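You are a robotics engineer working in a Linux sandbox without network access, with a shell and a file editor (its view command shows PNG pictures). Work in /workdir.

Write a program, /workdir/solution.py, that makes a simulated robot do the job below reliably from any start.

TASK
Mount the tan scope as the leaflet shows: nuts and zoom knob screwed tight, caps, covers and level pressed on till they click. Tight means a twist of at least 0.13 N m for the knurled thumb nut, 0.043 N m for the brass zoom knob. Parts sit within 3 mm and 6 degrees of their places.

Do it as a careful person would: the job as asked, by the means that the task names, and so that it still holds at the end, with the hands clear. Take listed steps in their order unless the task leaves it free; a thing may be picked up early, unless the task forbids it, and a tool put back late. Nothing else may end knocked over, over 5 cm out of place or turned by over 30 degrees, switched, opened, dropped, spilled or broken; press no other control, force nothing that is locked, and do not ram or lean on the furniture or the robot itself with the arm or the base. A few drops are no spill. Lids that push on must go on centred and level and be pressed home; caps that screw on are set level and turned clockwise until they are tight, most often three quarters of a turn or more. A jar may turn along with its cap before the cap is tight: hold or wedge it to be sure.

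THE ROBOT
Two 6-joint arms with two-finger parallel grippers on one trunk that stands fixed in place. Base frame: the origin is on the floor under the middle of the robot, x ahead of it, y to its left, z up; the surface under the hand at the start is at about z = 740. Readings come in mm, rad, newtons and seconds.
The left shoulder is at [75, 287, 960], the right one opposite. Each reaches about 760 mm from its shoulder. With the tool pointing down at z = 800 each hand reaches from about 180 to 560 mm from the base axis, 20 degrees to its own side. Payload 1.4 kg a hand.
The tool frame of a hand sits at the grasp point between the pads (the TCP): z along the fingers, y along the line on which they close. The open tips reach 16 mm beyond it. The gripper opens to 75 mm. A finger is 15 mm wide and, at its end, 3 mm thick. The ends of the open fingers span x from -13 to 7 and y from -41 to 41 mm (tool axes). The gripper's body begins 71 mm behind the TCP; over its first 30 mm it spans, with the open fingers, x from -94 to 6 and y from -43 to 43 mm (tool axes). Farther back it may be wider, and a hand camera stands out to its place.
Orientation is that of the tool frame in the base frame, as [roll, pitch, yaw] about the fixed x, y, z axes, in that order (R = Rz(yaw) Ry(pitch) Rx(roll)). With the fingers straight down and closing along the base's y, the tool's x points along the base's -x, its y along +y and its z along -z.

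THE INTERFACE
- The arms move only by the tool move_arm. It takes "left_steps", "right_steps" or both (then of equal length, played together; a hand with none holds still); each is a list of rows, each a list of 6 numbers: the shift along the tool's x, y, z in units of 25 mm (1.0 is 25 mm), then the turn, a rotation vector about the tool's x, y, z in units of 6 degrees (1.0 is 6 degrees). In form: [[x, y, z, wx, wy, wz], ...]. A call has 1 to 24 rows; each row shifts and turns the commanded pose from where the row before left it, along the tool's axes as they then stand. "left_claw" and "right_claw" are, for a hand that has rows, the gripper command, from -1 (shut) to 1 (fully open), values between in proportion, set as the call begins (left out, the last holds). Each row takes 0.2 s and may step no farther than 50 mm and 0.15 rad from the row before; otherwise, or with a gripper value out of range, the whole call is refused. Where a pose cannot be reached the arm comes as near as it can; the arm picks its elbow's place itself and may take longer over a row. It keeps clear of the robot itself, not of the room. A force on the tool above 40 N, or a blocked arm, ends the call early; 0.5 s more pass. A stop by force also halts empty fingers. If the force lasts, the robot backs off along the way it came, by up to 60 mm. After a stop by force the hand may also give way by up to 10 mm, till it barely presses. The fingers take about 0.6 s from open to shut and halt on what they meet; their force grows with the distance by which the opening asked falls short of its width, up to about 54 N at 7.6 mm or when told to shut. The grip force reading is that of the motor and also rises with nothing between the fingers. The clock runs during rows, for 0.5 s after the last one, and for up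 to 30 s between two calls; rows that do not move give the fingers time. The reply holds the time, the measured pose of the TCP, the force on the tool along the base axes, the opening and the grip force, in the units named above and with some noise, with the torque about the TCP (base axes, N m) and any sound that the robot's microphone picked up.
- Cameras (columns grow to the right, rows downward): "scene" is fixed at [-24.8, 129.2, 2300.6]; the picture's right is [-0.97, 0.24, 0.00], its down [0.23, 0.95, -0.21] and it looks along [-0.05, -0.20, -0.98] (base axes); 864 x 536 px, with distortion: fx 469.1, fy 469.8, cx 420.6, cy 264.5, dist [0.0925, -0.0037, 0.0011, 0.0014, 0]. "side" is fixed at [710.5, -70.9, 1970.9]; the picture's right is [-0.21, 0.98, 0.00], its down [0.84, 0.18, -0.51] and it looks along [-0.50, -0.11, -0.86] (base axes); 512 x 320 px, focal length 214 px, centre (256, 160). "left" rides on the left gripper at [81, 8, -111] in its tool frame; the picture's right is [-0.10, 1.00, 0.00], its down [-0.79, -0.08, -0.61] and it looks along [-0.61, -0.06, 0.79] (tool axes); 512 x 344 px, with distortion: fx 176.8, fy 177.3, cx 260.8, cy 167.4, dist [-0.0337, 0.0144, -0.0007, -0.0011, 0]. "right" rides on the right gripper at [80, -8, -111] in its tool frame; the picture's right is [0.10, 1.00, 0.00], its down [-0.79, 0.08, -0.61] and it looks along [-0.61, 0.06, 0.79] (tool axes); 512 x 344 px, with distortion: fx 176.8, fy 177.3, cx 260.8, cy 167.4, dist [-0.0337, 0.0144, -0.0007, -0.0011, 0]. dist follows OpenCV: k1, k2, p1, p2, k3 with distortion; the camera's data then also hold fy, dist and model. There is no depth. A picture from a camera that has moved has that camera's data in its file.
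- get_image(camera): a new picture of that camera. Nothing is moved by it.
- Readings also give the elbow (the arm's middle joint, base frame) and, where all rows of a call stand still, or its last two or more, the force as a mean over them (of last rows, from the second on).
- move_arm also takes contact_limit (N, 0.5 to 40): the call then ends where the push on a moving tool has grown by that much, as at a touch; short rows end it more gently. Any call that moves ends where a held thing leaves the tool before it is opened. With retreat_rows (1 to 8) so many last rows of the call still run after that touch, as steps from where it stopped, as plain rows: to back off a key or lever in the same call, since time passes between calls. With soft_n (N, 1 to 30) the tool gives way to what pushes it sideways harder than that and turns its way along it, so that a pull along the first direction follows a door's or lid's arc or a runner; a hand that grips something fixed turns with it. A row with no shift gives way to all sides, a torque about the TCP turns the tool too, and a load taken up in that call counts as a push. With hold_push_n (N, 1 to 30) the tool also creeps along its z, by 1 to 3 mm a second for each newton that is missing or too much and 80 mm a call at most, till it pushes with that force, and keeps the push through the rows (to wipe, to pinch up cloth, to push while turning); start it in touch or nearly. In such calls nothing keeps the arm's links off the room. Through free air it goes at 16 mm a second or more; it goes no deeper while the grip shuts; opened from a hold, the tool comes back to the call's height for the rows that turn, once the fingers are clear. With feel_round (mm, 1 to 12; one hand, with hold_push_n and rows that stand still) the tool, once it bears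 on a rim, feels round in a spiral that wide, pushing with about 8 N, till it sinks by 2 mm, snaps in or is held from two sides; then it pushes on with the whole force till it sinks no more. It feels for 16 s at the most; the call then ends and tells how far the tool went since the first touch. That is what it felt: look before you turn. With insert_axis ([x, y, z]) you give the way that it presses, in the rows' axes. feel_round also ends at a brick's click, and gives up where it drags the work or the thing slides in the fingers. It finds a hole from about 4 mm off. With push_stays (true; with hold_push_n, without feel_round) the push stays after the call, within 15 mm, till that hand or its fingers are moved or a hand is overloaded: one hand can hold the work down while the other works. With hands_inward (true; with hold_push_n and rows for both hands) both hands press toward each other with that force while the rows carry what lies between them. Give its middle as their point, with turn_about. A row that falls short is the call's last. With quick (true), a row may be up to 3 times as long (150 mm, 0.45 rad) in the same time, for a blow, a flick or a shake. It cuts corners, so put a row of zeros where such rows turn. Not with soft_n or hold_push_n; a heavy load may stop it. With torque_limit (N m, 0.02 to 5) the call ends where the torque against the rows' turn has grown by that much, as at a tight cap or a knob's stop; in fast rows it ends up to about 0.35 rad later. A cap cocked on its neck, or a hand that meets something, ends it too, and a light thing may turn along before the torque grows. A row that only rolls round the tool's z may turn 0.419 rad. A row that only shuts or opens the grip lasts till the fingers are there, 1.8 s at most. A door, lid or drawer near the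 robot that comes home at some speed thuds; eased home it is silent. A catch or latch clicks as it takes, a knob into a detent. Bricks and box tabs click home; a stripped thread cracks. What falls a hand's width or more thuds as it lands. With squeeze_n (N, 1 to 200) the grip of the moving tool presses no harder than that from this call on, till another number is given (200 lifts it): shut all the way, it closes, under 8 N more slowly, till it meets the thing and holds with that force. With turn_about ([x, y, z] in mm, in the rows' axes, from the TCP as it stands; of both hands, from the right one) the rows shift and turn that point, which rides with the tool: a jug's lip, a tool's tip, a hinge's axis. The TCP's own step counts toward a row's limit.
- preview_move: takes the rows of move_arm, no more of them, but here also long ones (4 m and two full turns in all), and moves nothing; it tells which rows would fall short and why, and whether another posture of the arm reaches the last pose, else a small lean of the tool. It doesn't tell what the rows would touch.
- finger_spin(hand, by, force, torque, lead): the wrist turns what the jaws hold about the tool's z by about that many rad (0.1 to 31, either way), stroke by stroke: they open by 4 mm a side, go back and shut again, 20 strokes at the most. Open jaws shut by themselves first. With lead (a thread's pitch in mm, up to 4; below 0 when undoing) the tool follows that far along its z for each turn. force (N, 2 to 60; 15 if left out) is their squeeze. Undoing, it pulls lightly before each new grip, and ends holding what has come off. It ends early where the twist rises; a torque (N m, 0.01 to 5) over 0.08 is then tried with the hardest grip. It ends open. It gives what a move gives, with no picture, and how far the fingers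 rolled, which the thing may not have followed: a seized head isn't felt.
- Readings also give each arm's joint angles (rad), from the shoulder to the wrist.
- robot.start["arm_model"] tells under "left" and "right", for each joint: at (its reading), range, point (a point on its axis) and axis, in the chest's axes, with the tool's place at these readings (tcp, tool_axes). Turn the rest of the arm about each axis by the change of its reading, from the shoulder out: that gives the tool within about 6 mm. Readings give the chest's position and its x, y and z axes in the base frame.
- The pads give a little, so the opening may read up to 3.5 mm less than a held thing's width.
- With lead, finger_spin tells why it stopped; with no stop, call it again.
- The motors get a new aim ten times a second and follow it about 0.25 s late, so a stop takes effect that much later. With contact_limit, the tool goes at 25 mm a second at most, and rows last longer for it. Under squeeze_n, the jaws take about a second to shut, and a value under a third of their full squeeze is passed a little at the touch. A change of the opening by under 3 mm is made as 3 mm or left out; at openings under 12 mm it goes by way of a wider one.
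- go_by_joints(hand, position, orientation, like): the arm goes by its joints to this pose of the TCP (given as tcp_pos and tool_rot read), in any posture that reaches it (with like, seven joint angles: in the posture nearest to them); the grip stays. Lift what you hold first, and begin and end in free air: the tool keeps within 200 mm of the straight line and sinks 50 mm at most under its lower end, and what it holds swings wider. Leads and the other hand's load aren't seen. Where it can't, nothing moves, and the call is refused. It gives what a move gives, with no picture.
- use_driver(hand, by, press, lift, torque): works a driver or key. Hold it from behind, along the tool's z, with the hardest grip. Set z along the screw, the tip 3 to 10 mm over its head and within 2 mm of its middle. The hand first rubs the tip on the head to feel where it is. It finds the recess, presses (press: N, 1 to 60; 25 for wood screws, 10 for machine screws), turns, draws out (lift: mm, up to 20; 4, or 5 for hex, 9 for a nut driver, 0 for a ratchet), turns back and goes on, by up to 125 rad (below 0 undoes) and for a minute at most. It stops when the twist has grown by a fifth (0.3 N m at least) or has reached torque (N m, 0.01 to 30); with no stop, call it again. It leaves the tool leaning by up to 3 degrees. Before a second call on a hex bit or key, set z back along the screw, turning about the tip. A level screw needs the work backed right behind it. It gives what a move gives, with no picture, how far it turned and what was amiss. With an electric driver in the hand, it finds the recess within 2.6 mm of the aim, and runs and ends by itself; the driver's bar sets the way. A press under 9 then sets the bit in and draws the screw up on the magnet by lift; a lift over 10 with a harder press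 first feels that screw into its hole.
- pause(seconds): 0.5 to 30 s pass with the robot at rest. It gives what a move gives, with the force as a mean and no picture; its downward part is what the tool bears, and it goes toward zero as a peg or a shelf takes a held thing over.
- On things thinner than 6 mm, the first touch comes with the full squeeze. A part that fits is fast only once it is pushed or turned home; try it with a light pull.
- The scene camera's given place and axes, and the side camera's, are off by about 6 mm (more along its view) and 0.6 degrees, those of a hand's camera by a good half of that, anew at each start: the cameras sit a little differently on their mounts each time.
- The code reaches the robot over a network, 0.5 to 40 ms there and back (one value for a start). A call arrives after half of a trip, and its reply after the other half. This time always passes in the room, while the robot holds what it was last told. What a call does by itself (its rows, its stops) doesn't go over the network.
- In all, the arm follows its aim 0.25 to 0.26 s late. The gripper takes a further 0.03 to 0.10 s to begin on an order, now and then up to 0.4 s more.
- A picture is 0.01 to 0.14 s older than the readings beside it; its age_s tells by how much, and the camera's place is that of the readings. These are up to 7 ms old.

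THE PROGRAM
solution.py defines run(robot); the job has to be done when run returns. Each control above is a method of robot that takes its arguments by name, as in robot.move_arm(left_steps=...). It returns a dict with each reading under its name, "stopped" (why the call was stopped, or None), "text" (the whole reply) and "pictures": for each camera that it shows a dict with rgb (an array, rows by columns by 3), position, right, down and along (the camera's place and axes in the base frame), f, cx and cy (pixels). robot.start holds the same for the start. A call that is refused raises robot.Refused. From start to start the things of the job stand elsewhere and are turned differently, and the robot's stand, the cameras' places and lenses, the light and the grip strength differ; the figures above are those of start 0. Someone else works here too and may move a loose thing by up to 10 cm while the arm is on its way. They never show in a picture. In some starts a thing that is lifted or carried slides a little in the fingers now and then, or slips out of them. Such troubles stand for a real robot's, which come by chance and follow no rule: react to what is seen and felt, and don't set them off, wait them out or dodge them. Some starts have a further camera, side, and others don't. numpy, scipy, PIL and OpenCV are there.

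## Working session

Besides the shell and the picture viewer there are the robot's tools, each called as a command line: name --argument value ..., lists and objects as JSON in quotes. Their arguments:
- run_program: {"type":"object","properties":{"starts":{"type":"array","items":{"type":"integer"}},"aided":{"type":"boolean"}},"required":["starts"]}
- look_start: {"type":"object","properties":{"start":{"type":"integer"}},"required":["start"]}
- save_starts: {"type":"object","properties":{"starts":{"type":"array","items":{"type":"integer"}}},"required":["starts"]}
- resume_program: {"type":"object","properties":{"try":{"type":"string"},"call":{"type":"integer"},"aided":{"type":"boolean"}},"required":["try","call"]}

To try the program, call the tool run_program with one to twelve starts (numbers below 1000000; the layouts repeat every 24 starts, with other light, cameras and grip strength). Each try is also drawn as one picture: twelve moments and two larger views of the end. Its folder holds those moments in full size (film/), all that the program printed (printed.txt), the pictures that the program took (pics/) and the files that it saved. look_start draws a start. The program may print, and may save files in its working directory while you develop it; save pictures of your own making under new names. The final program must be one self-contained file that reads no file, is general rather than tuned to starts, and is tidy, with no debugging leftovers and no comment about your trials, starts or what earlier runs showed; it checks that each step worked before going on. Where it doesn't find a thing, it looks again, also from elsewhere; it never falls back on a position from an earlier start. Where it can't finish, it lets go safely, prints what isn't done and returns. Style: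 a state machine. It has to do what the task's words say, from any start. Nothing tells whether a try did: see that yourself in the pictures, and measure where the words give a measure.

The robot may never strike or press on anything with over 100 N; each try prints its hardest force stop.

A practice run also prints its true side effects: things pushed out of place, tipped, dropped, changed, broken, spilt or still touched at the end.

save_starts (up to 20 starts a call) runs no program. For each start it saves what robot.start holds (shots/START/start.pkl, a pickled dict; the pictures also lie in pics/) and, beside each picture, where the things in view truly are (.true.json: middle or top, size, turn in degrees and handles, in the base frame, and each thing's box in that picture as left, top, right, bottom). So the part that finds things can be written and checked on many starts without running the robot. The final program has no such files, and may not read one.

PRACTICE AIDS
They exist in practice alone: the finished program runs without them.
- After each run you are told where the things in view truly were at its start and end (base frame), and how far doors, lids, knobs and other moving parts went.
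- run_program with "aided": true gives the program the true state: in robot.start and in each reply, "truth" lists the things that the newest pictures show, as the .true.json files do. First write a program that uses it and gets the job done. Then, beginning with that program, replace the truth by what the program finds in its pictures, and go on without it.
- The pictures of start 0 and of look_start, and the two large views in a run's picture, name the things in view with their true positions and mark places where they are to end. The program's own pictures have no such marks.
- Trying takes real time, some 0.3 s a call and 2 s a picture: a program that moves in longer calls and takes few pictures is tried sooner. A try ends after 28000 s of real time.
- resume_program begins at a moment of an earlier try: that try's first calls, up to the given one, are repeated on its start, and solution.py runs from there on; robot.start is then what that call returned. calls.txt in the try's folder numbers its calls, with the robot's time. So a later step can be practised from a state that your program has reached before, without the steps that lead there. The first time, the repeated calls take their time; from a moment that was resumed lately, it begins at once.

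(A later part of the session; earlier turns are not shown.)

```bash
cd /workdir; cat src/l_skills.py
```

```text
# ---------------------------------------------------------------------------
# Working in touch: guiding a part home, and screwing it down
# ---------------------------------------------------------------------------

class Descent:
    """Takes the part in a hand straight down to a frame that is fixed to a host.
    Above 'entry' it is in free air; 'aim' is a small offset to the side."""

    def __init__(self, world, arm, host, frame, up, entry):
        self.world, self.arm, self.part, self.host, self.entry = world, arm, arm.held, host, entry
        self.rest = inverse(host.pose) @ frame
        self.axes = host.pose[:3, :3].T @ align(Z, up)
        self.aim, self.twist = np.zeros(2), 0.0

    @property
    def offset(self):
        return (apply(inverse(self.host.pose), self.part.pose[:3, 3]) - self.rest[:3, 3]) @ self.axes

    @property
    def height(self):
        return self.offset[2]

    def tool(self, height):
        frame = shifted(self.rest, self.axes @ (*self.aim, height)) @ pose(rotation=rot(Z, -self.twist))
        return self.host.pose @ frame @ inverse(self.part.local)

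    def look(self):
        view = self.world.look(self.arm, [self.host])
        if not self.arm.grips():
            raise Trouble("the %s slipped out" % self.part.kind)
        return view

    def hover(self, height):
        """Holds the part at a height and looks, till the picture agrees."""
        for _ in range(3):
            self.arm.settle(self.tool(height), 1.2)
            self.look()
            if self.arm.miss(self.tool(height)) < 1.5:
                break
        if self.arm.settle(self.tool(height), 0.6, 5) > 4:
            raise Trouble("the %s can't be brought over its place" % self.part.kind)

    def command(self, height, force=0.0):
        up = self.host.pose[:3, :3] @ self.axes[:, 2]
        self.arm.drive([self.arm.command_for(self.tool(height), -force * up)], step=4)

    def slide(self, goal):
        """Moves the part up or down by small steps; False if it is held back."""
        start = self.height
        for target in np.linspace(start, goal, math.ceil(abs(goal - start) / 2.5) + 1)[1:]:
            self.command(target)
            if abs(self.height - target) > 5:
                return False
            if min(self.height, target) > self.entry + 1.5:
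                self.arm.trim += 0.5 * twist_between(self.arm.tool, self.tool(target))
        return True

    def push(self, force):
        self.command(max(self.height - 1, -2), force)

    def relax(self):
        """Takes the strain out of the arm, and leaves the part just touching."""
        self.aim = self.offset[:2]
        self.command(self.height - 1)
        self.arm.hand.loosen(PLAY)
        self.world.jig.loosen(spreads((0.5, 0.5, 0), (0, 0, 0.2)))

    def clicked(self):
        return any(word in sound for sound in self.arm.heard for word in ("snap", "click"))

    def press(self):
        """Pushes ever harder, till the part clicks."""
        for force in range(7, 32, 3):
            if not self.clicked():
                self.push(force)
        self.relax()

    def screw_in(self, degrees):
        for self.twist in np.linspace(0, degrees, 4)[1:]:
            self.command(self.height - 3)

    def is_fast(self):
        """Whether the part resists a light pull; if it doesn't, it is drawn out."""
        if self.slide(self.height + 12):
            return False
        self.relax()
        return True

    def enter(self, step, drop):
        """One attempt to put a step's part on; after a miss it is lifted clear again."""
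        self.arm.heard.clear()
        self.slide(drop if step.falls else drop - 8)
        if self.height > step.inside - 2 and not self.clicked():
            self.push(5)
            self.relax()
            self.look()
        if self.height < step.inside:
            if step.snaps:
                self.press()
                if self.clicked() or self.is_fast():
                    return True
            elif step.twist:
                self.screw_in(step.twist)
                if self.is_fast():
                    return True
            else:
                self.relax()
                return True
        self.slide(max(self.entry + 5, self.height))
        self.twist = 0.0
        return False


class Turning:
    """Screws a part down stroke by stroke, with the fingertips round its head."""

    def __init__(self, world, part, host, step):
        self.world, self.part, self.host, self.seat, self.thread = world, part, host, step.seat, step.thread
        self.turned = 0.0
        clearance = Clearance(world, [part])
        options = [self.longest_stroke(clearance, arm, lean) for arm in world.arms for lean in (0, 10, -10, 20, -20)]
        _, self.arm, self.grip, self.first, self.last = max(options, key=lambda option: option[0])
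        if self.first - self.last < 40:
            raise Trouble("no room to turn the %s" % part.kind)
        self.yaw = (self.first + self.last) / 2

    def longest_stroke(self, clearance, arm, lean):
        """A merit, the arm, the grip, and the first and last yaw of a clockwise stroke."""
        grip = grip_at((0, 0, self.thread.top - 1.5), Y, rot(Y, lean) @ -Z, self.thread.width, 9, play=8)
        seat = self.host.pose @ self.seat
        tools = np.array([seat @ pose(rotation=rot(Z, yaw)) @ grip.local for yaw in range(0, 360, 10)])
        raised = tools.copy()
        raised[:, 2, 3] += self.thread.loose
        costs = np.maximum(reach_cost(arm, tools), reach_cost(arm, raised))
        good = [cost < 1.5 and clearance.of_hand(grip.hulls, tool) > 2 for cost, tool in zip(costs, tools)]
        count, start = max((len(list(itertools.takewhile(bool, np.roll(good, -start)))), start) for start in range(36))
        spare = max(count - 21, 0) / 2
        merit = min(count, 21) - abs(lean) / 4 + spare / 4
        return merit, arm, grip, 10 * (start + count - 1 - spare), 10 * (start + spare)

    def tool(self, yaw, above=0.0):
        height = max(self.thread.loose - PITCH * self.turned / 360, 0) + above
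        return self.host.pose @ self.seat @ pose((0, 0, height), rot(Z, yaw)) @ self.grip.local

    def swing(self, yaw, pace, **options):
        """Rolls the hand about the part, 'pace' degrees a row; False if the twist stopped it."""
        shares = np.linspace(0, 1, min(math.ceil(abs(yaw - self.yaw) / pace) + 2, 24) + 1)[1:]
        yaws = self.yaw + (yaw - self.yaw) * (shares / 2 + (1 - np.cos(np.pi * shares)) / 4)
        arrived = self.arm.drive([self.arm.command_for(self.tool(between)) for between in yaws], **options)
        middle = (self.yaw + yaw) / 2
        self.yaw = middle + twist_between(self.tool(middle), self.arm.tool)[5] / DEG
        return arrived

    def look(self):
        self.world.jig.loosen(spreads((0.7, 0.7, 0), (0, 0, 0.4)))
        self.world.look(self.arm, [self.host])

    def stroke(self, firm, look):
        """Takes a new grip and turns. Gives whether the twist ended it, and how far it went."""
        arm, middle = self.arm, (self.first + self.last) / 2
        start, end = (middle + 20, middle - 20) if firm else (self.first, self.last)
        self.swing(start, 20, quick=True)
        if look:
            self.look()
        if arm.settle(self.tool(start), 1.5, 3) > 5:
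            raise Trouble("the fingers can't get round the %s" % self.part.kind)
        if abs(arm.fingers(0, squeeze_n=200 if firm else 12) - self.thread.width + 0.7) > 3:
            raise Trouble("the fingers missed the %s" % self.part.kind)
        self.yaw = start
        if firm:
            stopped = not self.swing(end, 2, torque_limit=self.thread.firm)
        else:
            stopped = not self.swing(end, 15, torque_limit=self.thread.snug, quick=True)
        arm.fingers(self.grip.opening)
        self.turned += start - self.yaw
        self.part.local = self.seat @ pose((0, 0, max(self.thread.loose - PITCH * self.turned / 360, 0)))
        return stopped, start - self.yaw

    def tighten(self):
        """Runs the part down with a light grip, then makes firm strokes till two of them hardly turn it."""
        expected = 360 * self.thread.loose / PITCH
        firm, short_strokes = False, 0
        for count in itertools.count(1):
            stopped, gain = self.stroke(firm, count % 4 == 0 or firm and not short_strokes)
            short_strokes = short_strokes + 1 if firm and stopped and gain < 15 else 0
            if short_strokes == 2:
                return
            if self.turned > 2.2 * expected or count > 120:
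                raise Trouble("the %s doesn't get tight" % self.part.kind)
            firm = stopped or not firm and self.turned > 1.2 * expected
```

```bash
cd /workdir; cat src/m_job.py
```

```text
# ---------------------------------------------------------------------------
# The job
# ---------------------------------------------------------------------------

# Places in the board's frame to look at, each with the camera's distance.
OVERVIEWS = [((x, y, 0), 280) for y in (230, -230) for x in (-70, 110)]
CLOSE_VIEWS = [((x, y, 0), 220) for y in (370, 80, -80, -370) for x in (-130, 20, 170)]
# Offsets to try when a part lands on the rim of its seat.
AIMS = [np.zeros(2)] * 2 + [rot(Z, 137.5 * k)[:2, 0] * 0.75 * math.sqrt(k) for k in range(1, 11)]
MOST_TROUBLES = 8


class Job:
    """The state machine: each state is a method that gives the next one."""

    def __init__(self, robot):
        self.robot, self.world = robot, World(robot)
        self.todo, self.mounted = list(STEPS), {}
        self.views, self.cleared, self.layings = [], set(), []
        self.arm = self.part = self.move = self.descent = None
        self.troubles = 0

    def run(self, state=None):
        state = state or self.find_board
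        while state:
            try:
                state = state()
            except (Trouble, self.robot.Refused) as trouble:
                print("Trouble:", trouble)
                self.troubles += 1
                state = self.recover if self.troubles < MOST_TROUBLES else self.give_up
                if self.troubles > MOST_TROUBLES + 2:
                    break
        for step in self.todo:
            print("Not done:", step.name)

    # Helpers

    def host_of(self, step):
        return self.world.jig if step.host == "jig" else self.world.part(step.host)

    def seat_of(self, step):
        """Where a step's part is to go, once its host has been mounted."""
        before = [other for other in self.todo if other.kind == step.host]
        return (self.seat_of(before[0]) if before else self.host_of(step).pose) @ step.seat

    def loose_parts(self):
        return [part for part in self.world.parts if part not in self.mounted.values()]

    def ways(self, part):
        return [(arm, grip) for arm in self.world.arms for grip in grips_of(part.kind)]

    def sweep(self, arm, tool, opening=None):
        self.arm = arm
        path = route(self.world, arm, tool, opening or arm.hand.opening)
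        if len(path) > 1 and not arm.sweep(path, opening=opening):
            raise Trouble("the %s arm was stopped on its way" % arm.side)

    def park(self, arm):
        tool = pose((270, 450 * arm.sign, 1010), hand_axes(20 * arm.sign, 10))
        if arm.miss(tool) > 50:
            self.sweep(arm, tool)

    def travel(self, arm, tool, opening=None):
        self.park(self.world.other(arm))
        self.sweep(arm, tool, opening)

    def view_of(self, place, distance, watch=()):
        """A view of a place in the board's frame, as a list: it is empty where no hand can get there."""
        arm, tool = vantage(self.world, apply(self.world.board.pose, place), distance)
        if not arm:
            return []
        self.travel(arm, tool, WIDEST)
        return [self.world.look(arm, watch)]

    def grip_tool(self, back):
        take = self.move.take
        frame = self.part.mesh.nearest_spin(self.part.pose, take.frame)
        return frame @ inverse(take.frame) @ take.tool @ pose((0, 0, -back))

    def held_grip(self):
        """The planned grip, with the part as it really sits in the fingers."""
        grip = self.move.grip
        return Grip(inverse(self.part.local), grip.point, grip.width, play=grip.opening - grip.width)

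    def let_go(self, host, local, spread):
        arm = self.arm
        arm.fingers(self.move.grip.opening)
        arm.held, arm.links.load, self.descent = None, 0.0, None
        self.part.set(host, local, spread)
        arm.glide(arm.tool @ pose((0, 0, -BACK_OFF)), 8)

    def is_at(self, part, frame):
        return norm(part.pose[:3, 3] - frame[:3, 3]) < 2.6 and part.mesh.turn_between(part.pose, frame) < 5.5

    # Finding things

    def find_board(self):
        world = self.world
        pictures = [Picture(self.robot.start["pictures"][arm.side]) for arm in world.arms]
        for lean in (0, 15, -15, 0):
            if world.locate_board(pictures):
                for arm, picture in zip(world.arms, pictures):
                    world.look(arm, picture=picture)
                return self.survey
            for arm in world.arms:
                self.sweep(arm, pose((300, 190 * arm.sign, 1080), hand_axes(0, lean)))
            pictures = [arm.picture() for arm in world.arms]
        print("The work board is nowhere to be seen.")
        return self.give_up

    def survey(self):
        views = [view for station in OVERVIEWS for view in self.view_of(*station)]
        for station in CLOSE_VIEWS:
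            if discover(self.world, views, self.world.parts):
                return self.choose
            views += self.view_of(*station)
        return self.search

    def search(self):
        """Looks for the missing parts: first where they were last seen, then all over the board."""
        world = self.world
        missing = [part for part in world.parts if not part.found]
        stations = [(world.on_board(part)[:3, 3] * (1, 1, 0), 250) for part in missing if part.parent]
        for station in stations + OVERVIEWS + CLOSE_VIEWS:
            if discover(world, self.view_of(*station), [part for part in missing if not part.found]):
                return self.choose
        print("Not found:", ", ".join(part.kind for part in missing if not part.found))
        return self.give_up

    # Planning

    def choose(self):
        world = self.world
        if not all(part.found for part in world.parts):
            return self.search
        if not self.todo:
            return self.inspect
        step = self.todo[0]
        if step in self.mounted:
            return self.tighten
        plans = (self.plan_clearing(step) if step.kind == "scope" else []) or self.plan_step(step)
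        if not plans:
            raise Trouble("no way to take the %s to its place" % step.kind)
        self.part, self.move = min(plans, key=lambda plan: plan[1].cost)
        return self.approach

    def plan_step(self, step):
        """Moves for a step. A part that lies awkwardly may first be laid down somewhere better."""
        sites, plans, bound = {}, [], 30.0
        for part in self.loose_parts():
            if part.kind == step.kind:
                clearance = Clearance(self.world, [part])
                sites[part] = Source(clearance, part), Seat(clearance, step, self.seat_of(step))
                move = plan_move(self.ways(part), *sites[part], bound)
                if move:
                    plans, bound = [(part, move)], move.cost
        for part, (source, seat) in sites.items():
            if bound > 9 and step.kind != "scope" and self.layings.count(part) < 3:
                stops = free_sites(self.world, part, source.clearance)
                move = plan_detour(self.ways(part), source, stops, seat, bound - 3)
                if move:
                    plans, bound = [(part, move)], move.cost + 3
        return plans

    def plan_clearing(self, step):
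        """A move for a part that would be hard to get at once the scope is in the jig."""
        world, scope = self.world, self.world.part("scope")
        mounted = [(scope.mesh, self.seat_of(step))]
        for part in set(self.loose_parts()) - self.cleared - {scope}:
            ways, later = self.ways(part), Clearance(world, [part, scope], mounted)
            cost = least_cost(ways, Source(later, part), 30)
            source = Source(Clearance(world, [part]), part)
            if cost > 6 and least_cost(ways, source, 30) < cost - 3 and part not in self.layings:
                own = next(own for own in self.todo if own.kind == part.kind)
                stops = free_sites(world, part, Clearance(world, [part], mounted))
                move = plan_detour(ways, source, stops, Seat(later, own, self.seat_of(own)), 30)
                if move:
                    return [(part, move)]
            self.cleared.add(part)
        return []

    # Taking a part

    def approach(self):
        world, part, arm = self.world, self.part, self.move.arm
        planned = world.on_board(part)
        self.travel(arm, self.grip_tool(BACK_OFF), self.move.grip.opening)
        there = confirm(world, world.look(arm, [part]), part)
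        now = world.on_board(part)
        if there and norm(now[:3, 3] - planned[:3, 3]) < 4 and part.mesh.turn_between(now, planned) < 9:
            return self.grasp
        self.troubles += 0.5
        if self.troubles > MOST_TROUBLES:
            raise Trouble("the %s doesn't stay in sight" % part.kind)
        return self.choose

    def grasp(self):
        world, part, arm, grip = self.world, self.part, self.arm, self.move.grip
        arm.settle(self.grip_tool(13), 3, 2)
        world.look(arm, [part])
        arm.glide(self.grip_tool(0), 6)
        if arm.miss(self.grip_tool(0)) > 6 or arm.settle(self.grip_tool(0)) > 4:
            raise Trouble("the fingers can't get round the %s" % part.kind)
        if not -4 < arm.fingers(0, squeeze_n=200) - grip.width < 2.5:
            raise Trouble("the fingers missed the %s" % part.kind)
        arm.pick_up(part, grip)
        arm.glide(shifted(arm.tool, BACK_OFF * Z), 8)
        world.look(arm)
        if not arm.grips():
            raise Trouble("the %s slipped out" % part.kind)
        return self.carry if isinstance(self.move.site, Seat) else self.set_aside

    def set_aside(self):
        """Lays the held part down on a free spot of the board."""
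        world, part, arm = self.world, self.part, self.arm
        scope, clearance = world.part("scope"), Clearance(world)
        sites = [] if isinstance(self.move.site, Seat) else [self.move.site]
        grip = self.held_grip()
        stance = sites and sites[0].stance(arm, grip)
        if not stance:
            stances = [site.stance(arm, grip) for site in free_sites(world, part, clearance)]
            stance = min(filter(None, stances), key=lambda stance: stance.cost, default=self.move.take)
        self.descent = descent = Descent(world, arm, world.board, stance.frame, Z, 3)
        self.travel(arm, descent.tool(BACK_OFF))
        descent.look()
        descent.hover(10)
        descent.slide(-8)
        descent.relax()
        self.let_go(world.board, descent.rest, LYING)
        self.layings.append(part)
        confirm(world, world.look(arm, [part]), part)
        return self.choose

    # Mounting it

    def carry(self):
        world, arm, step = self.world, self.arm, self.todo[0]
        seat = self.seat_of(step)
        stance = Seat(Clearance(world), step, seat).stance(arm, self.held_grip())
        if not stance and travel_of(twist_between(self.part.local, inverse(self.move.grip.local))) > 15:
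            return self.set_aside
        stance = stance or self.move.leave
        frame = self.part.mesh.nearest_spin(seat, stance.frame)
        site = self.move.site if stance is self.move.leave else None
        self.drop = apply(inverse(site.seat if site else seat), stance.frame[:3, 3])[2]
        self.descent = Descent(world, arm, self.host_of(step), frame, seat[:3, 2], step.entry)
        self.travel(arm, self.descent.tool(step.entry + 15))
        self.descent.look()
        return self.insert

    def insert(self):
        step, descent = self.todo[0], self.descent
        for descent.aim in AIMS:
            descent.hover(step.entry + 5)
            if descent.enter(step, self.drop):
                return self.release
        raise Trouble("the %s doesn't go on" % step.name)

    def release(self):
        step, part = self.todo[0], self.part
        host, local = self.descent.host, self.descent.rest @ pose((0, 0, self.drop if step.thread else 0))
        self.let_go(host, local, spreads(1.5, 2.5))
        view = self.world.look(self.arm, [part])
        if not self.is_at(part, host.pose @ local) and not (step.snaps or step.twist):
            part.hand_to(self.world.board)
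            confirm(self.world, view, part)
            raise Trouble("the %s doesn't sit right" % step.name)
        self.mounted[step] = part
        if step.kind != "scope":
            part.set(host, local, spreads(0.5, 1))
        return self.tighten if step.thread else self.next_step

    def tighten(self):
        step = self.todo[0]
        world, part = self.world, self.mounted[step]
        turning = Turning(world, part, self.host_of(step), step)
        arm = turning.arm
        self.travel(arm, turning.tool(turning.yaw, BACK_OFF), turning.grip.opening)
        world.look(arm)
        arm.settle(turning.tool(turning.yaw, 13), 3, 2)
        world.look(arm)
        arm.settle(turning.tool(turning.yaw))
        turning.tighten()
        arm.glide(turning.tool(turning.yaw, BACK_OFF), 8)
        part.loosen(spreads((0.3, 0.3, 2), 0.5))
        turning.look()
        return self.next_step

    def next_step(self):
        self.todo.pop(0)
        self.troubles = 0
        return self.choose

    # Ending, and mending

    def inspect(self):
        for place in ((0, 80, 40), (0, -80, 40)):
            self.view_of(place, 220, self.world.parts)
        return self.finish

    def recover(self):
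        """Gets the hand clear, and goes on from what can be seen and felt."""
        arm, part = self.arm, self.part
        if arm.held and arm.grips():
            if self.descent:
                self.descent.slide(max(self.descent.entry + 15, self.descent.height))
            self.descent = None
            return self.set_aside
        if arm.held:
            part.hand_to(self.world.board)
            part.found = False
            arm.held, arm.links.load, self.descent = None, 0.0, None
        arm.command = arm.links.reading
        arm.fingers(min(arm.hand.opening + 12, WIDEST))
        arm.glide(arm.tool @ pose((0, 0, -BACK_OFF)), 8)
        view = self.world.look(arm, [part])
        if part and part.found and part not in self.mounted.values():
            confirm(self.world, view, part)
        return self.choose

    def give_up(self):
        if self.arm and self.arm.held and self.arm.grips():
            self.set_aside()
        return self.finish

    def finish(self):
        for arm in self.world.arms:
            self.park(arm)


def run(robot):
    Job(robot).run()
```

```bash
cd /workdir; kill 5231; cat dev/wrap.py dev/cfg.py dev/fake.py dev/mk.sh dev/lg.sh dev/all.py dev/sub.py dev/ovv.py; ls shots | wc -l; ls runs/023_start1 | head -20
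```

```text
# dev wrapper: logs everything the job does
RESUME=None
def HOOK(j): pass
def sid(): return int(os.getcwd().split('start')[-1].split('_')[0])
CTX={}
def truth_near(w,part):
    rec=w.arms[0].robot; T=rec.truth or []
    B=[t for t in T if t['name']=='green work board']
    if B: CTX['B']=np.array([*B[0]['centre'][:2],752.]); CTX['Byaw']=B[0]['yaw']
    if 'B' not in CTX or not T: return ''
    c=apply(w.on_board(part),part.mesh.centre)
    ts=sorted([t for t in T if TN.get(t['name'])==part.kind or part.kind=='jig' and 'jig' in t['name']],key=lambda t:norm(np.array(t['centre'])-CTX['B']-c))
    return 'bel %s'%c.round(1)+(' true %s y%d t%d'%((np.array(ts[0]['centre'])-CTX['B']).astype(int),ts[0]['yaw'],ts[0]['tilt']) if ts else '')
def wrap(cls,name,after=None,before=None):
    f=getattr(cls,name) if cls else globals()[name]
    @functools.wraps(f)
    def g(*a,**k):
        b=before(*a,**k) if before else None; t=time.process_time(); r=f(*a,**k)
        if after: after(r,b,time.process_time()-t,*a,**k)
        return r
    if cls: setattr(cls,name,g)
    else: globals()[name]=g
def a_look(view,T0,dt,w,arm,watch=(),picture=None):
    n=arm.robot.n
    log('   look',n,arm.side,tw(twist_between(T0,inverse(w.board.pose)@arm.tool)),fitstr(view.fits),'jig',tw(twist_between(pose(),w.jig.local)),'%.1fs'%dt)
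    if arm.held: log('    held',tw(twist_between(inverse(CTX['job'].move.grip.local),arm.held.local)),truth_near(w,arm.held))
    open(f'v_{n:04d}_{arm.side}.pkl','wb').write(dumps(([(b.kind,inverse(arm.camera.pose)@b.pose) for b in w.bodies()],[a.hand.opening for a in w.arms],arm.gain)))
wrap(World,'look',a_look,lambda w,arm,*a,**k:inverse(w.board.pose)@arm.tool)
def a_send(r,b,dt,arm,rows,opening=None,**k):
    extra=[l for l in arm.text.split('\n') if l and not l.startswith(('left','right','time_s','chest','stopped'))]
    if arm.stopped or extra: log('   !',arm.robot.n,arm.side,(arm.stopped or '')[:110],extra)
    if opening is not None and len(rows)<3: log('   fingers',arm.robot.n,opening,'->',arm.hand.opening,arm.robot.last[arm.side+'_gripper_force'])
wrap(Arm,'send',a_send)
def force(arm): return np.array(arm.robot.last[arm.side+'_contact_force'])
def a_settle(r,n,dt,arm,tool,*a): log('   settle %.1f in %d'%(r,arm.robot.n-n),'trim',tw(arm.trim))
wrap(Arm,'settle',a_settle,lambda arm,*a:arm.robot.n)
def a_cmd(r,b,dt,d,h,f=0):
    e=twist_between(d.tool(h),d.arm.tool)
    log('   cmd',d.arm.robot.n,'h %.1f f %d'%(h,f),'off',d.offset.round(1),'rot',(e[3:]/DEG).round(1),'F',(force(d.arm)@d.host.pose[:3,:3]@d.axes).round(0),truth_near(d.world,d.part))
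wrap(Descent,'command',a_cmd)
wrap(Descent,'enter',lambda r,b,dt,d,step,drop:log('  ENTER',step.name,r,'aim',b,'h %.1f'%d.height),lambda d,*a:d.aim.round(1))
def a_stroke(r,b,dt,t,firm,look): log('   stroke',t.arm.robot.n,'firm' if firm else '','stop' if r[0] else '','%.0f'%r[1],'sum %.2f'%(t.turned/360),'off',tw(twist_between(t.tool(t.yaw),t.arm.tool)),truth_near(t.world,t.part))
wrap(Turning,'stroke',a_stroke)
wrap(Turning,'__init__',lambda r,b,dt,t,*a:log('  turning',t.arm.side,t.first,t.last,'lean %.0f'%angle_between(t.grip.local[:3,2],-Z),'%.1fs'%dt))
def sg(s): return '%s %s tilt %.0f a%.0f q%.2f s%.2f m%.0f%s'%(s.kind,s.middle.round(),angle_between(s.local[:3,2],Z),s.area,s.quality,s.share,s.merit,'*'*int(s.convincing))
def a_judge(r,b,dt,*a):
    if CTX.get('conf'): log('    judge',sg(r))
wrap(Search,'judge',a_judge)
def a_conf(r,b,dt,w,view,part): CTX['conf']=0; log('  confirm',part.kind,r,part.found,truth_near(w,part),'%.1fs'%dt)
wrap(None,'confirm',a_conf,lambda *a:CTX.update(conf=1))
def a_disc(r,b,dt,w,views,parts):
    log('  discover',len(views),r,[p.kind for p in parts if not p.found],'%.1fs'%dt,'|',audit(w,alltruth(sid())) if len(parts)>5 else [truth_near(w,p) for p in parts if p.found])
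wrap(None,'discover',a_disc)
def a_choose(r,b,dt,j):
    if r.__name__=='approach':
        m=j.move; log('  plan',j.part.kind,j.world.on_board(j.part)[:3,3].round(),m.arm.side,type(m.site).__name__,'cost %.1f (%.1f %.1f %.1f)'%(m.cost,m.grip.cost,m.take.cost,m.leave.cost),'w',m.grip.width,'take z,x',m.take.tool[:3,2],m.take.tool[:3,0],'leave',m.leave.tool[:3,2],m.leave.tool[:3,0],'%.1fs'%dt)
wrap(Job,'choose',a_choose)
def a_rel(r,b,dt,j):
    p=j.part; log('  released',p.kind,truth_near(j.world,p))
wrap(Job,'release',a_rel)
def a_isat(r,b,dt,j,p,frame): log('  is_at',p.kind,r,apply(inverse(frame),p.pose[:3,3]).round(1),'%.1f'%p.mesh.turn_between(p.pose,frame))
wrap(Job,'is_at',a_isat)
def a_tight(r,b,dt,j):
    s=j.todo[0]; p=j.mounted[s]; log('  tightened',apply(inverse(j.seat_of(s)),p.pose[:3,3]).round(1),truth_near(j.world,p))
wrap(Job,'tighten',a_tight)
def state_logger(name):
    f=getattr(Job,name)
    @functools.wraps(f)
    def g(j):
        rec=j.robot; log('STATE',name,j.todo[0].name if j.todo else '-','call',rec.n,'t %.0f'%rec.t,'cpu %.0f'%time.process_time())
        if name in('choose','carry','tighten','insert','inspect','search'): save(j,name)
        try: return f(j)
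        except Exception as e:
            log('TROUBLE' if isinstance(e,Trouble) else 'CRASH '+traceback.format_exc(),name,e); raise
    setattr(Job,name,g)
for _n in 'find_board survey search choose approach grasp set_aside carry insert release tighten inspect recover give_up finish'.split():
    if hasattr(Job,_n): state_logger(_n)
class _P(_P):
    def persistent_id(s,o):
        if isinstance(o,Step): return ('step',STEPS.index(o))
        if isinstance(o,Rec): return ('rec',)
        if isinstance(o,(Mesh,)): return next((('mesh',k) for k,m in SHAPES.items() if m is o),None)
        return super().persistent_id(o)
    def reducer_override(s,o):
        if isinstance(o,Site):
            d=dict(vars(o)); d['leasts']={}; d['stances']={}; return (object.__new__,(type(o),),d)
        return NotImplemented
class _U(_U):
    def persistent_load(s,p):
        if isinstance(p,str): return globals()[p]
        return STEPS[p[1]] if p[0]=='step' else SHAPES[p[1]] if p[0]=='mesh' else CTX.get('rec')
def save(j,name): open(f'ck_{j.robot.n:04d}_{name}.pkl','wb').write(dumps(j))
def load_ck(run,n):
    f=sorted(glob.glob(f'/workdir/runs/{run}*/ck_{n:04d}_*.pkl'))[0]
    return loads(open(f,'rb').read()),f.split(f'ck_{n:04d}_')[1][:-4]
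def run(robot):
    if RESUME:
        CTX['rec']=rec=Rec(robot,RESUME[1]); rec.last=robot.start; j,state=load_ck(*RESUME); CTX['job']=j
        j.run(getattr(j,HOOK(j) or state))
    else:
        rec=Rec(robot); CTX['job']=j=Job(rec); j.run()
    log('END',[s.name for s in j.todo],'t %.0f'%rec.t,'calls',rec.n,'cpu %.0f'%time.process_time())
RESUME=('023_start1',587)
def HOOK(j): j.todo.pop(0)
# crude kinematic stand-in, only to exercise code paths:  python3 dev/fake.py START
import sys
exec(open('/workdir/dev/all.py').read())
exec(compile(open('/workdir/dev/wrap.py').read(),'wrap','exec'))
ST=int(sys.argv[1]); d=f'/tmp/fake_start{ST}'; os.system(f'rm -rf {d}; mkdir {d}'); os.chdir(d)
RGB=np.array([l[0] for l in LOOKS.values()],float)
class Fake:
    class Refused(Exception): pass
    def __init__(s):
        s.start=pickle.load(open(f'/workdir/shots/{ST}/start.pkl','rb')); s.w=World(s); seed(s.w,alltruth(ST)); s.t=0
        s.cmd={a.side:a.command.copy() for a in s.w.arms}; s.turn={}
        for a in s.w.arms: s.start['pictures'][a.side]=s.shoot(a)
    def shoot(s,a):
        d=dict(s.start['pictures'][a.side]); P=Picture(d); T=a.links.reading@a.mount
        flat=P.flat(np.moveaxis(np.mgrid[:P.height,:P.width][::-1],0,-1)).reshape(-1,2)
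        dep,own,mat,nor=cast(s.w.scene(a),flat); im=RGB[mat]*(1.05-.2*np.abs(nor[:,:1])*(mat>2)[:,None])
        d.update(rgb=np.uint8(np.clip(cv2.GaussianBlur(im.reshape(P.height,P.width,3),(0,0),.6)+np.random.randn(P.height,P.width,3)*2,0,255)),position=T[:3,3],right=T[:3,0],down=T[:3,1],along=T[:3,2]); return d
    def get_image(s,camera): return {'stopped':None,'text':'','pictures':{camera:s.shoot(s.w.arms[camera=='right'])}}
    def move_arm(s,**k):
        side='left' if 'left_steps' in k else 'right'; a=s.w.arms[side=='right']; j=CTX['job']; text=''; stopped=None
        rows=k[side+'_steps']; assert 1<=len(rows)<=24
        if side+'_claw' in k:
            o=(k[side+'_claw']+1)*WIDEST/2; near=min(s.w.parts,key=lambda p:norm(apply(p.pose,p.mesh.centre)-a.tool[:3,3]))
            if o<1:
                step=j.todo[0]
                if step in j.mounted: o=step.thread.width-.7; s.gr=near
                else: o=j.move.grip.width-.7; near.hand_to(a.hand); a.held=near
            elif a.held:
                p=a.held; a.held=None; p.hand_to(s.w.board)
                if j.todo[0].falls and j.descent.host is not j.world.board: p.local=shifted(p.local,-Z*j.drop)
            a.hand.opening=o
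        for r in rows:
            r=np.array(r); q=3 if k.get('quick') else 1; assert norm(r[:3])*25<=50*q and norm(r[3:])*6*DEG<=.15*q,r
            s.cmd[side]=s.cmd[side]@pose(r[:3]*25,turn(r[3:]*6*DEG)); s.t+=.2
            if 'torque_limit' in k:
                s.turn[s.gr]=s.turn.get(s.gr,0)+r[5]*6
                if s.turn[s.gr]>6*360: stopped='torque'; break
        R=s.cmd[side].copy(); D=j.descent
        if a.held and D and D.arm.side==side:
            h=D.height+(R[:3,3]-D.arm.links.reading[:3,3])@(D.host.pose[:3,:3]@D.axes[:,2]); st=j.todo[0]; lo=st.drops[0] if st.thread and D.host is not j.world.board else 0
            if norm(R[:3,3]-D.arm.links.reading[:3,3])<40:
                if h<lo or D.twist>40 and h>lo+1: R=shifted(R,(lo-h)*(D.host.pose[:3,:3]@D.axes[:,2]))
                if h<-7 and st.snaps: text='heard: snap'
        J=solve(side,R@inverse(a.links.residue))
        if room_in_joints(J)<-.02: log('OUT OF RANGE',J)
        a.links.follow(J,R); sg_=1 if side=='right' else -1; s.t+=.5
        out={'stopped':stopped,'text':text,'time_s':s.t,side+'_tcp_pos':R[:3,3],side+'_tool_rot':Rotation.from_matrix(R[:3,:3]).as_euler('xyz'),side+'_gripper_width':a.hand.opening,side+'_gripper_force':0,side+'_contact_force':[0,0,0],
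             side+'_joint angles':[sg_*J[0],J[1],0,J[2],J[3],math.pi/2-sg_*J[4],-sg_*J[5]]}
        return out
run(Fake())
#!/bin/bash
# mk.sh experiment.py : build solution.py from src + harness + experiment
cd /workdir; cat src/?_*.py dev/harness.py "$@" > solution.py; python3 -c "import ast;ast.parse(open('/workdir/solution.py').read())"
#!/bin/bash
# lg.sh RUN from-call to-call [width] : log between two calls, fits shortened
awk -v a=$2 -v b=$3 '/^STATE/{for(i=1;i<=NF;i++) if($i=="call") c=$(i+1)} c>=a && c<=b' /workdir/runs/$1*/log.txt | sed -E 's/ (stands|small cover|big cover|small cap|large cap|level|knob|board):[0-9.]+\/[0-9]+//g; s/^ +/ /' | cut -c1-${4:-200}
import glob
for _f in sorted(glob.glob('/workdir/src/?_*.py'))+['/workdir/dev/harness.py']: exec(compile(open(_f).read(),_f,'exec'))
def sub(f,a,b,n=1):
    f='/workdir/'+f; s=open(f).read(); assert s.count(a)==n,(f,a,s.count(a)); open(f,'w').write(s.replace(a,b))
# overlay viewer: ovv.py RUN n[,n..] [kind-to-zoom] [half] [scale]
exec(open('/workdir/dev/all.py').read())
def load_view(run,n):
    d=glob.glob(f'/workdir/runs/{run}*')[0]; f=glob.glob(f'{d}/v_{n:04d}_*.pkl')[0]; side=f[:-4].split('_')[-1]
    bodies,openings,gain=loads(open(f,'rb').read())
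    if run not in _C: _C[run]={c[0]:c for c in calls(run) if c[1]=='get_image'}
    data=dict(_C[run][n][3]['pictures'][side]); 
    ps=sorted((p for p in glob.glob(f'{d}/pics/*.png') if not os.path.basename(p).startswith('000')),key=lambda p:int(os.path.basename(p).split('_')[0]))
    p=ps[sorted(_C[run]).index(n)+len(ps)-len(_C[run])]; assert side in p
    data['rgb']=cv2.imread(p)[...,::-1]
    pic=Picture(data); pic.balance(gain if gain is not None else np.ones(3))
    k=iter(openings); scene=[(hand_shape(round(next(k),1)) if kind=='hand' else SHAPES[kind],fr) for kind,fr in bodies]
    return pic,scene,[b[0] for b in bodies]
_C={}
def draw(pic,scene,kinds,focus=None,half=40,sc=5,g=.6,marks=True):
    if focus is None: crop=(0,0,512,344)
    else:
        i=focus if isinstance(focus,int) else min((i for i,k in enumerate(kinds) if k==focus),key=lambda i:norm(scene[i][1][:3,3]-(0,-20,130)))
        c=pic.pixels(flatten(apply(scene[i][1],scene[i][0].centre))).round().astype(int); c=np.clip(c,half,(512-half,344-half)); crop=(c[0]-half,c[1]-half,c[0]+half,c[1]+half)
    im=(255*(pic.rgb[crop[1]:crop[3],crop[0]:crop[2],::-1]/255)**g).astype(np.uint8); im=cv2.resize(im,None,fx=sc,fy=sc,interpolation=cv2.INTER_CUBIC)
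    E=Edges(pic,scene,[i for i,k in enumerate(kinds) if k!='table'],3,1.5 if sc>2 else 2.5)
    if len(E.flat) and marks:
        m,c=E.match(np.zeros(len(E.flat)),1.5)
        for p,cc,mm in zip((pic.pixels(E.flat)-crop[:2]+.5)*sc-.5,c,m): cv2.circle(im,(int(round(p[0])),int(round(p[1]))),0 if sc<4 else 1,(0,255,0) if cc>.3 and abs(mm)<.7 else (0,0,255),-1)
    return im[::-1,::-1].copy()
if __name__=='__main__':
    run=sys.argv[1]; ns=[int(x) for x in sys.argv[2].split(',')]; focus=sys.argv[3] if len(sys.argv)>3 and sys.argv[3]!='-' else None
    half=int(sys.argv[4]) if len(sys.argv)>4 else 40; sc=int(sys.argv[5]) if len(sys.argv)>5 else (5 if focus else 2)
    ims=[draw(*load_view(run,n),focus,half,sc) for n in ns]
    grid(ims,min(len(ims),max(1,1300//ims[0].shape[1])))
28
calls.pkl
calls.txt
ck_0009_choose.pkl
ck_0022_carry.pkl
ck_0024_insert.pkl
ck_0055_choose.pkl
ck_0067_carry.pkl
ck_0069_insert.pkl
ck_0083_choose.pkl
ck_0094_carry.pkl
ck_0096_insert.pkl
ck_0109_choose.pkl
ck_0121_carry.pkl
ck_0123_insert.pkl
ck_0140_tighten.pkl
ck_0300_choose.pkl
ck_0309_carry.pkl
ck_0311_insert.pkl
ck_0332_tighten.pkl
ck_0406_choose.pkl
```

```bash
cd /workdir; cat dev/harness.py dev/t13.py dev/t14.py dev/t6.py; ls start0/pics; ls runs/024_start1/film; sed -n 1,400p runs/024_start1/printed.txt | grep -v -E "look|settle|fingers|held|judge|cmd" | cut -c1-200 | head -90
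```

```text
# development harness: logging, checkpoints, truth helpers
import pickle, sys, time, os, json, glob, traceback
np.set_printoptions(precision=2, suppress=True, linewidth=200)
LOGF=None
def log(*a):
    global LOGF
    if LOGF is None: LOGF=open('log.txt','a')
    print(*a,file=LOGF,flush=True)
class Rec:
    "wraps the robot: counts and stores calls"
    def __init__(s,robot,n=0): s.r=robot; s.start=robot.start; s.Refused=robot.Refused; s.n=n; s.truth=robot.start.get('truth'); s.f=open('calls.pkl','ab'); s.t=robot.start.get('time_s',0); s.put('start',{},robot.start)
    def put(s,name,kw,d):
        d=dict(d)
        if name=='start' and 'pictures' in d: d['pictures']={k:v for k,v in d['pictures'].items() if k in('left','right')}
        elif d.get('pictures'): d['pictures']={k:{a:b for a,b in v.items() if a!='rgb'} for k,v in d['pictures'].items()}
        pickle.dump((s.n,name,kw,d),s.f); s.f.flush()
    def __getattr__(s,name):
        if name.startswith('__'): raise AttributeError(name)
        def call(**kw):
            s.n+=1; d=getattr(s.r,name)(**kw); s.put(name,kw,d); s.t=d.get('time_s',s.t)
            if d.get('truth'): s.truth=d['truth']
            if 'time_s' in d: s.last=d
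            return d
        return call
    def __reduce__(s): return (int,(s.n,))
def calls(run):
    f=open(glob.glob(f'/workdir/runs/{run}*/calls.pkl')[0],'rb'); out=[]
    while True:
        try: out.append(pickle.load(f))
        except EOFError: return out
import io
class _P(pickle.Pickler):
    def persistent_id(s,o):
        if isinstance(o,type) and o.__name__ in globals() and globals()[o.__name__] is o and o.__module__==__name__: return o.__name__
class _U(pickle.Unpickler):
    def persistent_load(s,p): return globals()[p]
def dumps(o): b=io.BytesIO(); _P(b).dump(o); return b.getvalue()
def loads(b): return _U(io.BytesIO(b)).load()
def checkpoint(rec,obj,tag):
    open(f'ck_{tag}.pkl','wb').write(dumps((rec.n,obj))); log('CK',tag,'call',rec.n,'t',rec.t)
def restore(robot,run,tag):
    n,obj=loads(open(glob.glob(f'/workdir/runs/{run}*/ck_{tag}.pkl')[0],'rb').read())
    rec=Rec(robot,n); w=getattr(obj,'world',obj)
    for a in w.arms: a.robot=rec
    return rec,obj
TN={'tan scope':'scope','plain ring strap':'plain strap','ring strap with red seat':'red strap','knurled thumb nut':'nut','red spirit level':'level','brass zoom knob':'knob','large turret cap':'large cap','small turret cap':'small cap','big lens cover':'big cover','small lens cover':'small cover'}
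def alltruth(start):
    seen={}
    for f in glob.glob(f'/workdir/shots/{start%24}/pics/*.true.json'):
        for t in json.load(open(f))['things']: seen[(t['name'],tuple(t['centre']))]=t
    return [seen[k] for k in sorted(seen)]
def truth_pose(t):
    n,c,yaw=TN.get(t['name']),np.array(t['centre']),t['yaw']
    if n=='scope': return pose([c[0]+.3,c[1]+.3,786.4])
    if n in('plain strap','red strap','level') and t['tilt']>60: return pose(c,rot(Z,yaw+90)@rot(X,90))@pose(-SHAPES[n].centre)
    if n=='large cap' and t['tilt']>60: return pose(c,rot(Z,yaw)@rot(X,90))
    if n=='plain strap': return pose(c-[0,0,10],rot(Z,yaw+90))
    if n=='red strap': return pose(c-[0,0,13.3],rot(Z,yaw+90))
    if n=='level': return pose(c-[0,0,9.3],rot(Z,yaw+90))
    if n in('knob','large cap'): return pose(c)
    if n=='small cap': return pose(c,rot(Y,-90))
    if n=='big cover': return pose(c,rot(X,90))
    if n=='small cover': return pose(c,rot(X,-90))
    if n=='nut': return pose(c+[0,0,.3],rot(Z,yaw+90)@rot(Y,90))
def seed(w,things):
    B=[t for t in things if t['name']=='green work board'][0]['centre']
    w.board.set(None,pose([B[0],B[1],752]),spreads((3,3,.5),.05))
    for t in things:
        k=TN.get(t['name'])
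        if k:
            p=next(p for p in w.parts if p.kind==k and not p.found); p.found=True
            p.set(w.board,inverse(w.board.pose)@truth_pose(t),spreads((1,1,.3),(.5,.5,2)))
def overlay(w,arm,pic,sc=2,crop=(0,0,512,250),g=.7):
    sn=w.scene(arm); E=Edges(pic,sn,[i for i,b in enumerate(w.bodies()) if b.kind!='table'],3,1.5 if sc>2 else 2.5)
    im=(255*(pic.rgb[crop[1]:crop[3],crop[0]:crop[2],::-1]/255)**g).astype(np.uint8); im=cv2.resize(im,None,fx=sc,fy=sc,interpolation=cv2.INTER_CUBIC)
    if len(E.flat):
        m,c=E.match(np.zeros(len(E.flat)),1.5)
        for p,cc,mm in zip((pic.pixels(E.flat)-crop[:2]+.5)*sc-.5,c,m): cv2.circle(im,(int(round(p[0])),int(round(p[1]))),0 if sc<4 else 1,(0,255,0) if cc>.3 and abs(mm)<.7 else (0,0,255),-1)
    return im[::-1,::-1].copy()
def grid(ims,cols,out='/tmp/m.png'):
    while len(ims)%cols: ims.append(ims[0]*0)
    cv2.imwrite(out,np.vstack([np.hstack(ims[i:i+cols]) for i in range(0,len(ims),cols)]))
def fitstr(fits): return ' '.join(f'{b.kind}:{f.share:.2f}/{f.amount:.0f}' for b,f in fits.items() if f.amount>0)
def tw(t): return '[%.1f %.1f %.1f|%.1f %.1f %.1f]'%(*t[:3],*(t[3:]/DEG))
def audit(w,T,B=None):
    "compare found parts with truth things"
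    if B is None: B=np.array([t['centre'] for t in T if t['name']=='green work board'][0],float); B[2]=752
    out=[]; used=set()
    for p in w.resting():
        L=w.on_board(p); c=apply(L,p.mesh.centre)
        ts=sorted([t for t in T if TN.get(t['name'])==p.kind],key=lambda t:norm(np.array(t['centre'])-B-c))
        d=norm(np.array(ts[0]['centre'])-B-c) if ts else 999; tilt=angle_between(L[:3,2],Z)
        if d>7 or (p.kind!='scope' and abs(tilt-ts[0]['tilt'])>14): out.append('BAD %s at %s d%.0f tilt %.0f/%s'%(p.kind,c.round(),d,tilt,ts and ts[0]['tilt']))
        if d<25: used.add(id(ts[0]))
    out+=['miss %s%s'%(TN[t['name']],(np.array(t['centre'])-B)[:2].astype(int)) for t in T if t['name'] in TN and id(t) not in used]
    return '; '.join(out)
exec(open('/workdir/dev/all.py').read())
class Fake:
    def __init__(s,start): s.start=pickle.load(open(f'/workdir/shots/{start}/start.pkl','rb'))
for arg in sys.argv[1:]:
    st,name,*fl=arg.split(':'); st=int(st)
    w=World(Fake(st)); seed(w,alltruth(st)); done=[]
    for si,step in enumerate(STEPS):
        p=[p for p in w.parts if p.kind==step.kind and p not in done][0]; done.append(p)
        host=w.jig if step.host=='jig' else w.part(step.host); seat=host.pose@step.seat
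        if si==int(name):
            if fl: p.local=p.local@pose(rotation=rot(X,180))
            cl=Clearance(w,[p]); A=Source(cl,p); res=[]
            print(arg,p.kind,'at',p.local[:3,3],'abs',p.pose[:2,3],'x',p.pose[:3,0],'z',p.pose[:3,2],'near',[(q.kind,(q.local[:2,3]-p.local[:2,3]).astype(int)) for q in w.parts if q is not p and norm(q.pose[:3,3]-p.pose[:3,3])<95])
            for a in w.arms:
                for g in grips_of(p.kind):
                    fr,tl,cs=A.options(a,g)
                    for T,c in zip(tl,cs):
                        if c<20:
                            G=np.min([cl.gaps(g.hulls,t,8*HULL_MARGINS)/HULL_MARGINS for t in [T]+A.passages(T)],0); res.append((G.min(),a.side,g.width,round(c,1),G.argmin(),T[:3,2].round(2),T[:3,0].round(2)))
            res.sort(key=lambda r:-r[0]); print('  reach',len(res))
            for r in res[:3]: print('  %.1f'%r[0],*r[1:])
        p.local=inverse(w.board.pose)@seat
exec(open('/workdir/dev/all.py').read())
class Fake:
    def __init__(s,start): s.start=pickle.load(open(f'/workdir/shots/{start}/start.pkl','rb'))
for st in range(24):
    w=World(Fake(st)); seed(w,alltruth(st)); p=w.part('scope'); cl=Clearance(w,[p]); A=Source(cl,p); B=Seat(cl,STEPS[0],w.jig.pose@STEPS[0].seat); o=''
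    for wd in (48.4,22):
        m=plan_move([(a,g) for a in w.arms for g in grips_of('scope') if g.width==wd],A,B)
        o+=' | '+('%s %.1f (%.1f %.1f %.1f) z%s'%(m.arm.side,m.cost,m.grip.cost,m.take.cost,m.leave.cost,m.take.tool[:3,2]) if m else 'none')
    print(st,w.board.pose[:2,3].astype(int),o)
exec(open('/workdir/dev/all.py').read())
class Fake:
    def __init__(s,start): s.start=pickle.load(open(f'/workdir/shots/{start}/start.pkl','rb'))
if len(sys.argv)<2: print({k:len(grips_of(k)) for k in set(PART_KINDS)})
for st in map(int,sys.argv[1:]):
    w=World(Fake(st)); seed(w,alltruth(st)); out=[]; t=time.time(); done=[]; sc=w.part('scope')
    for p in w.parts:
        if p.kind in ON_STANDS: continue
        ways=[(a,g) for a in w.arms for g in grips_of(p.kind)]; r=''
        for f in range(2 if p.kind=='nut' else 1):
            after=least_cost(ways,Source(Clearance(w,[p,sc],[(sc.mesh,w.jig.pose@STEPS[0].seat)]),p),30)
            now=least_cost(ways,Source(Clearance(w,[p]),p),30) if after>5 else -1
            r+=' %.0f'%after+('<%.0f'%now if now>=0 else '')
            p.local=p.local@pose(rotation=rot(X,180*(p.kind=='nut')))
        out.append(p.kind[:2]+r)
    print(st,w.board.pose[:2,3].astype(int),' | '.join(out),'%.0fs'%(time.time()-t),flush=True)
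000_left.json
000_left.png
000_right.json
000_right.png
000_scene.json
000_scene.png
000_side.json
000_side.png
00_0s.png
01_63s.png
02_113s.png
03_160s.png
04_223s.png
05_308s.png
06_479s.png
07_658s.png
08_814s.png
09_955s.png
10_1175s.png
11_1363s.png
Trouble: the level doesn't stay in sight
Not done: level
```

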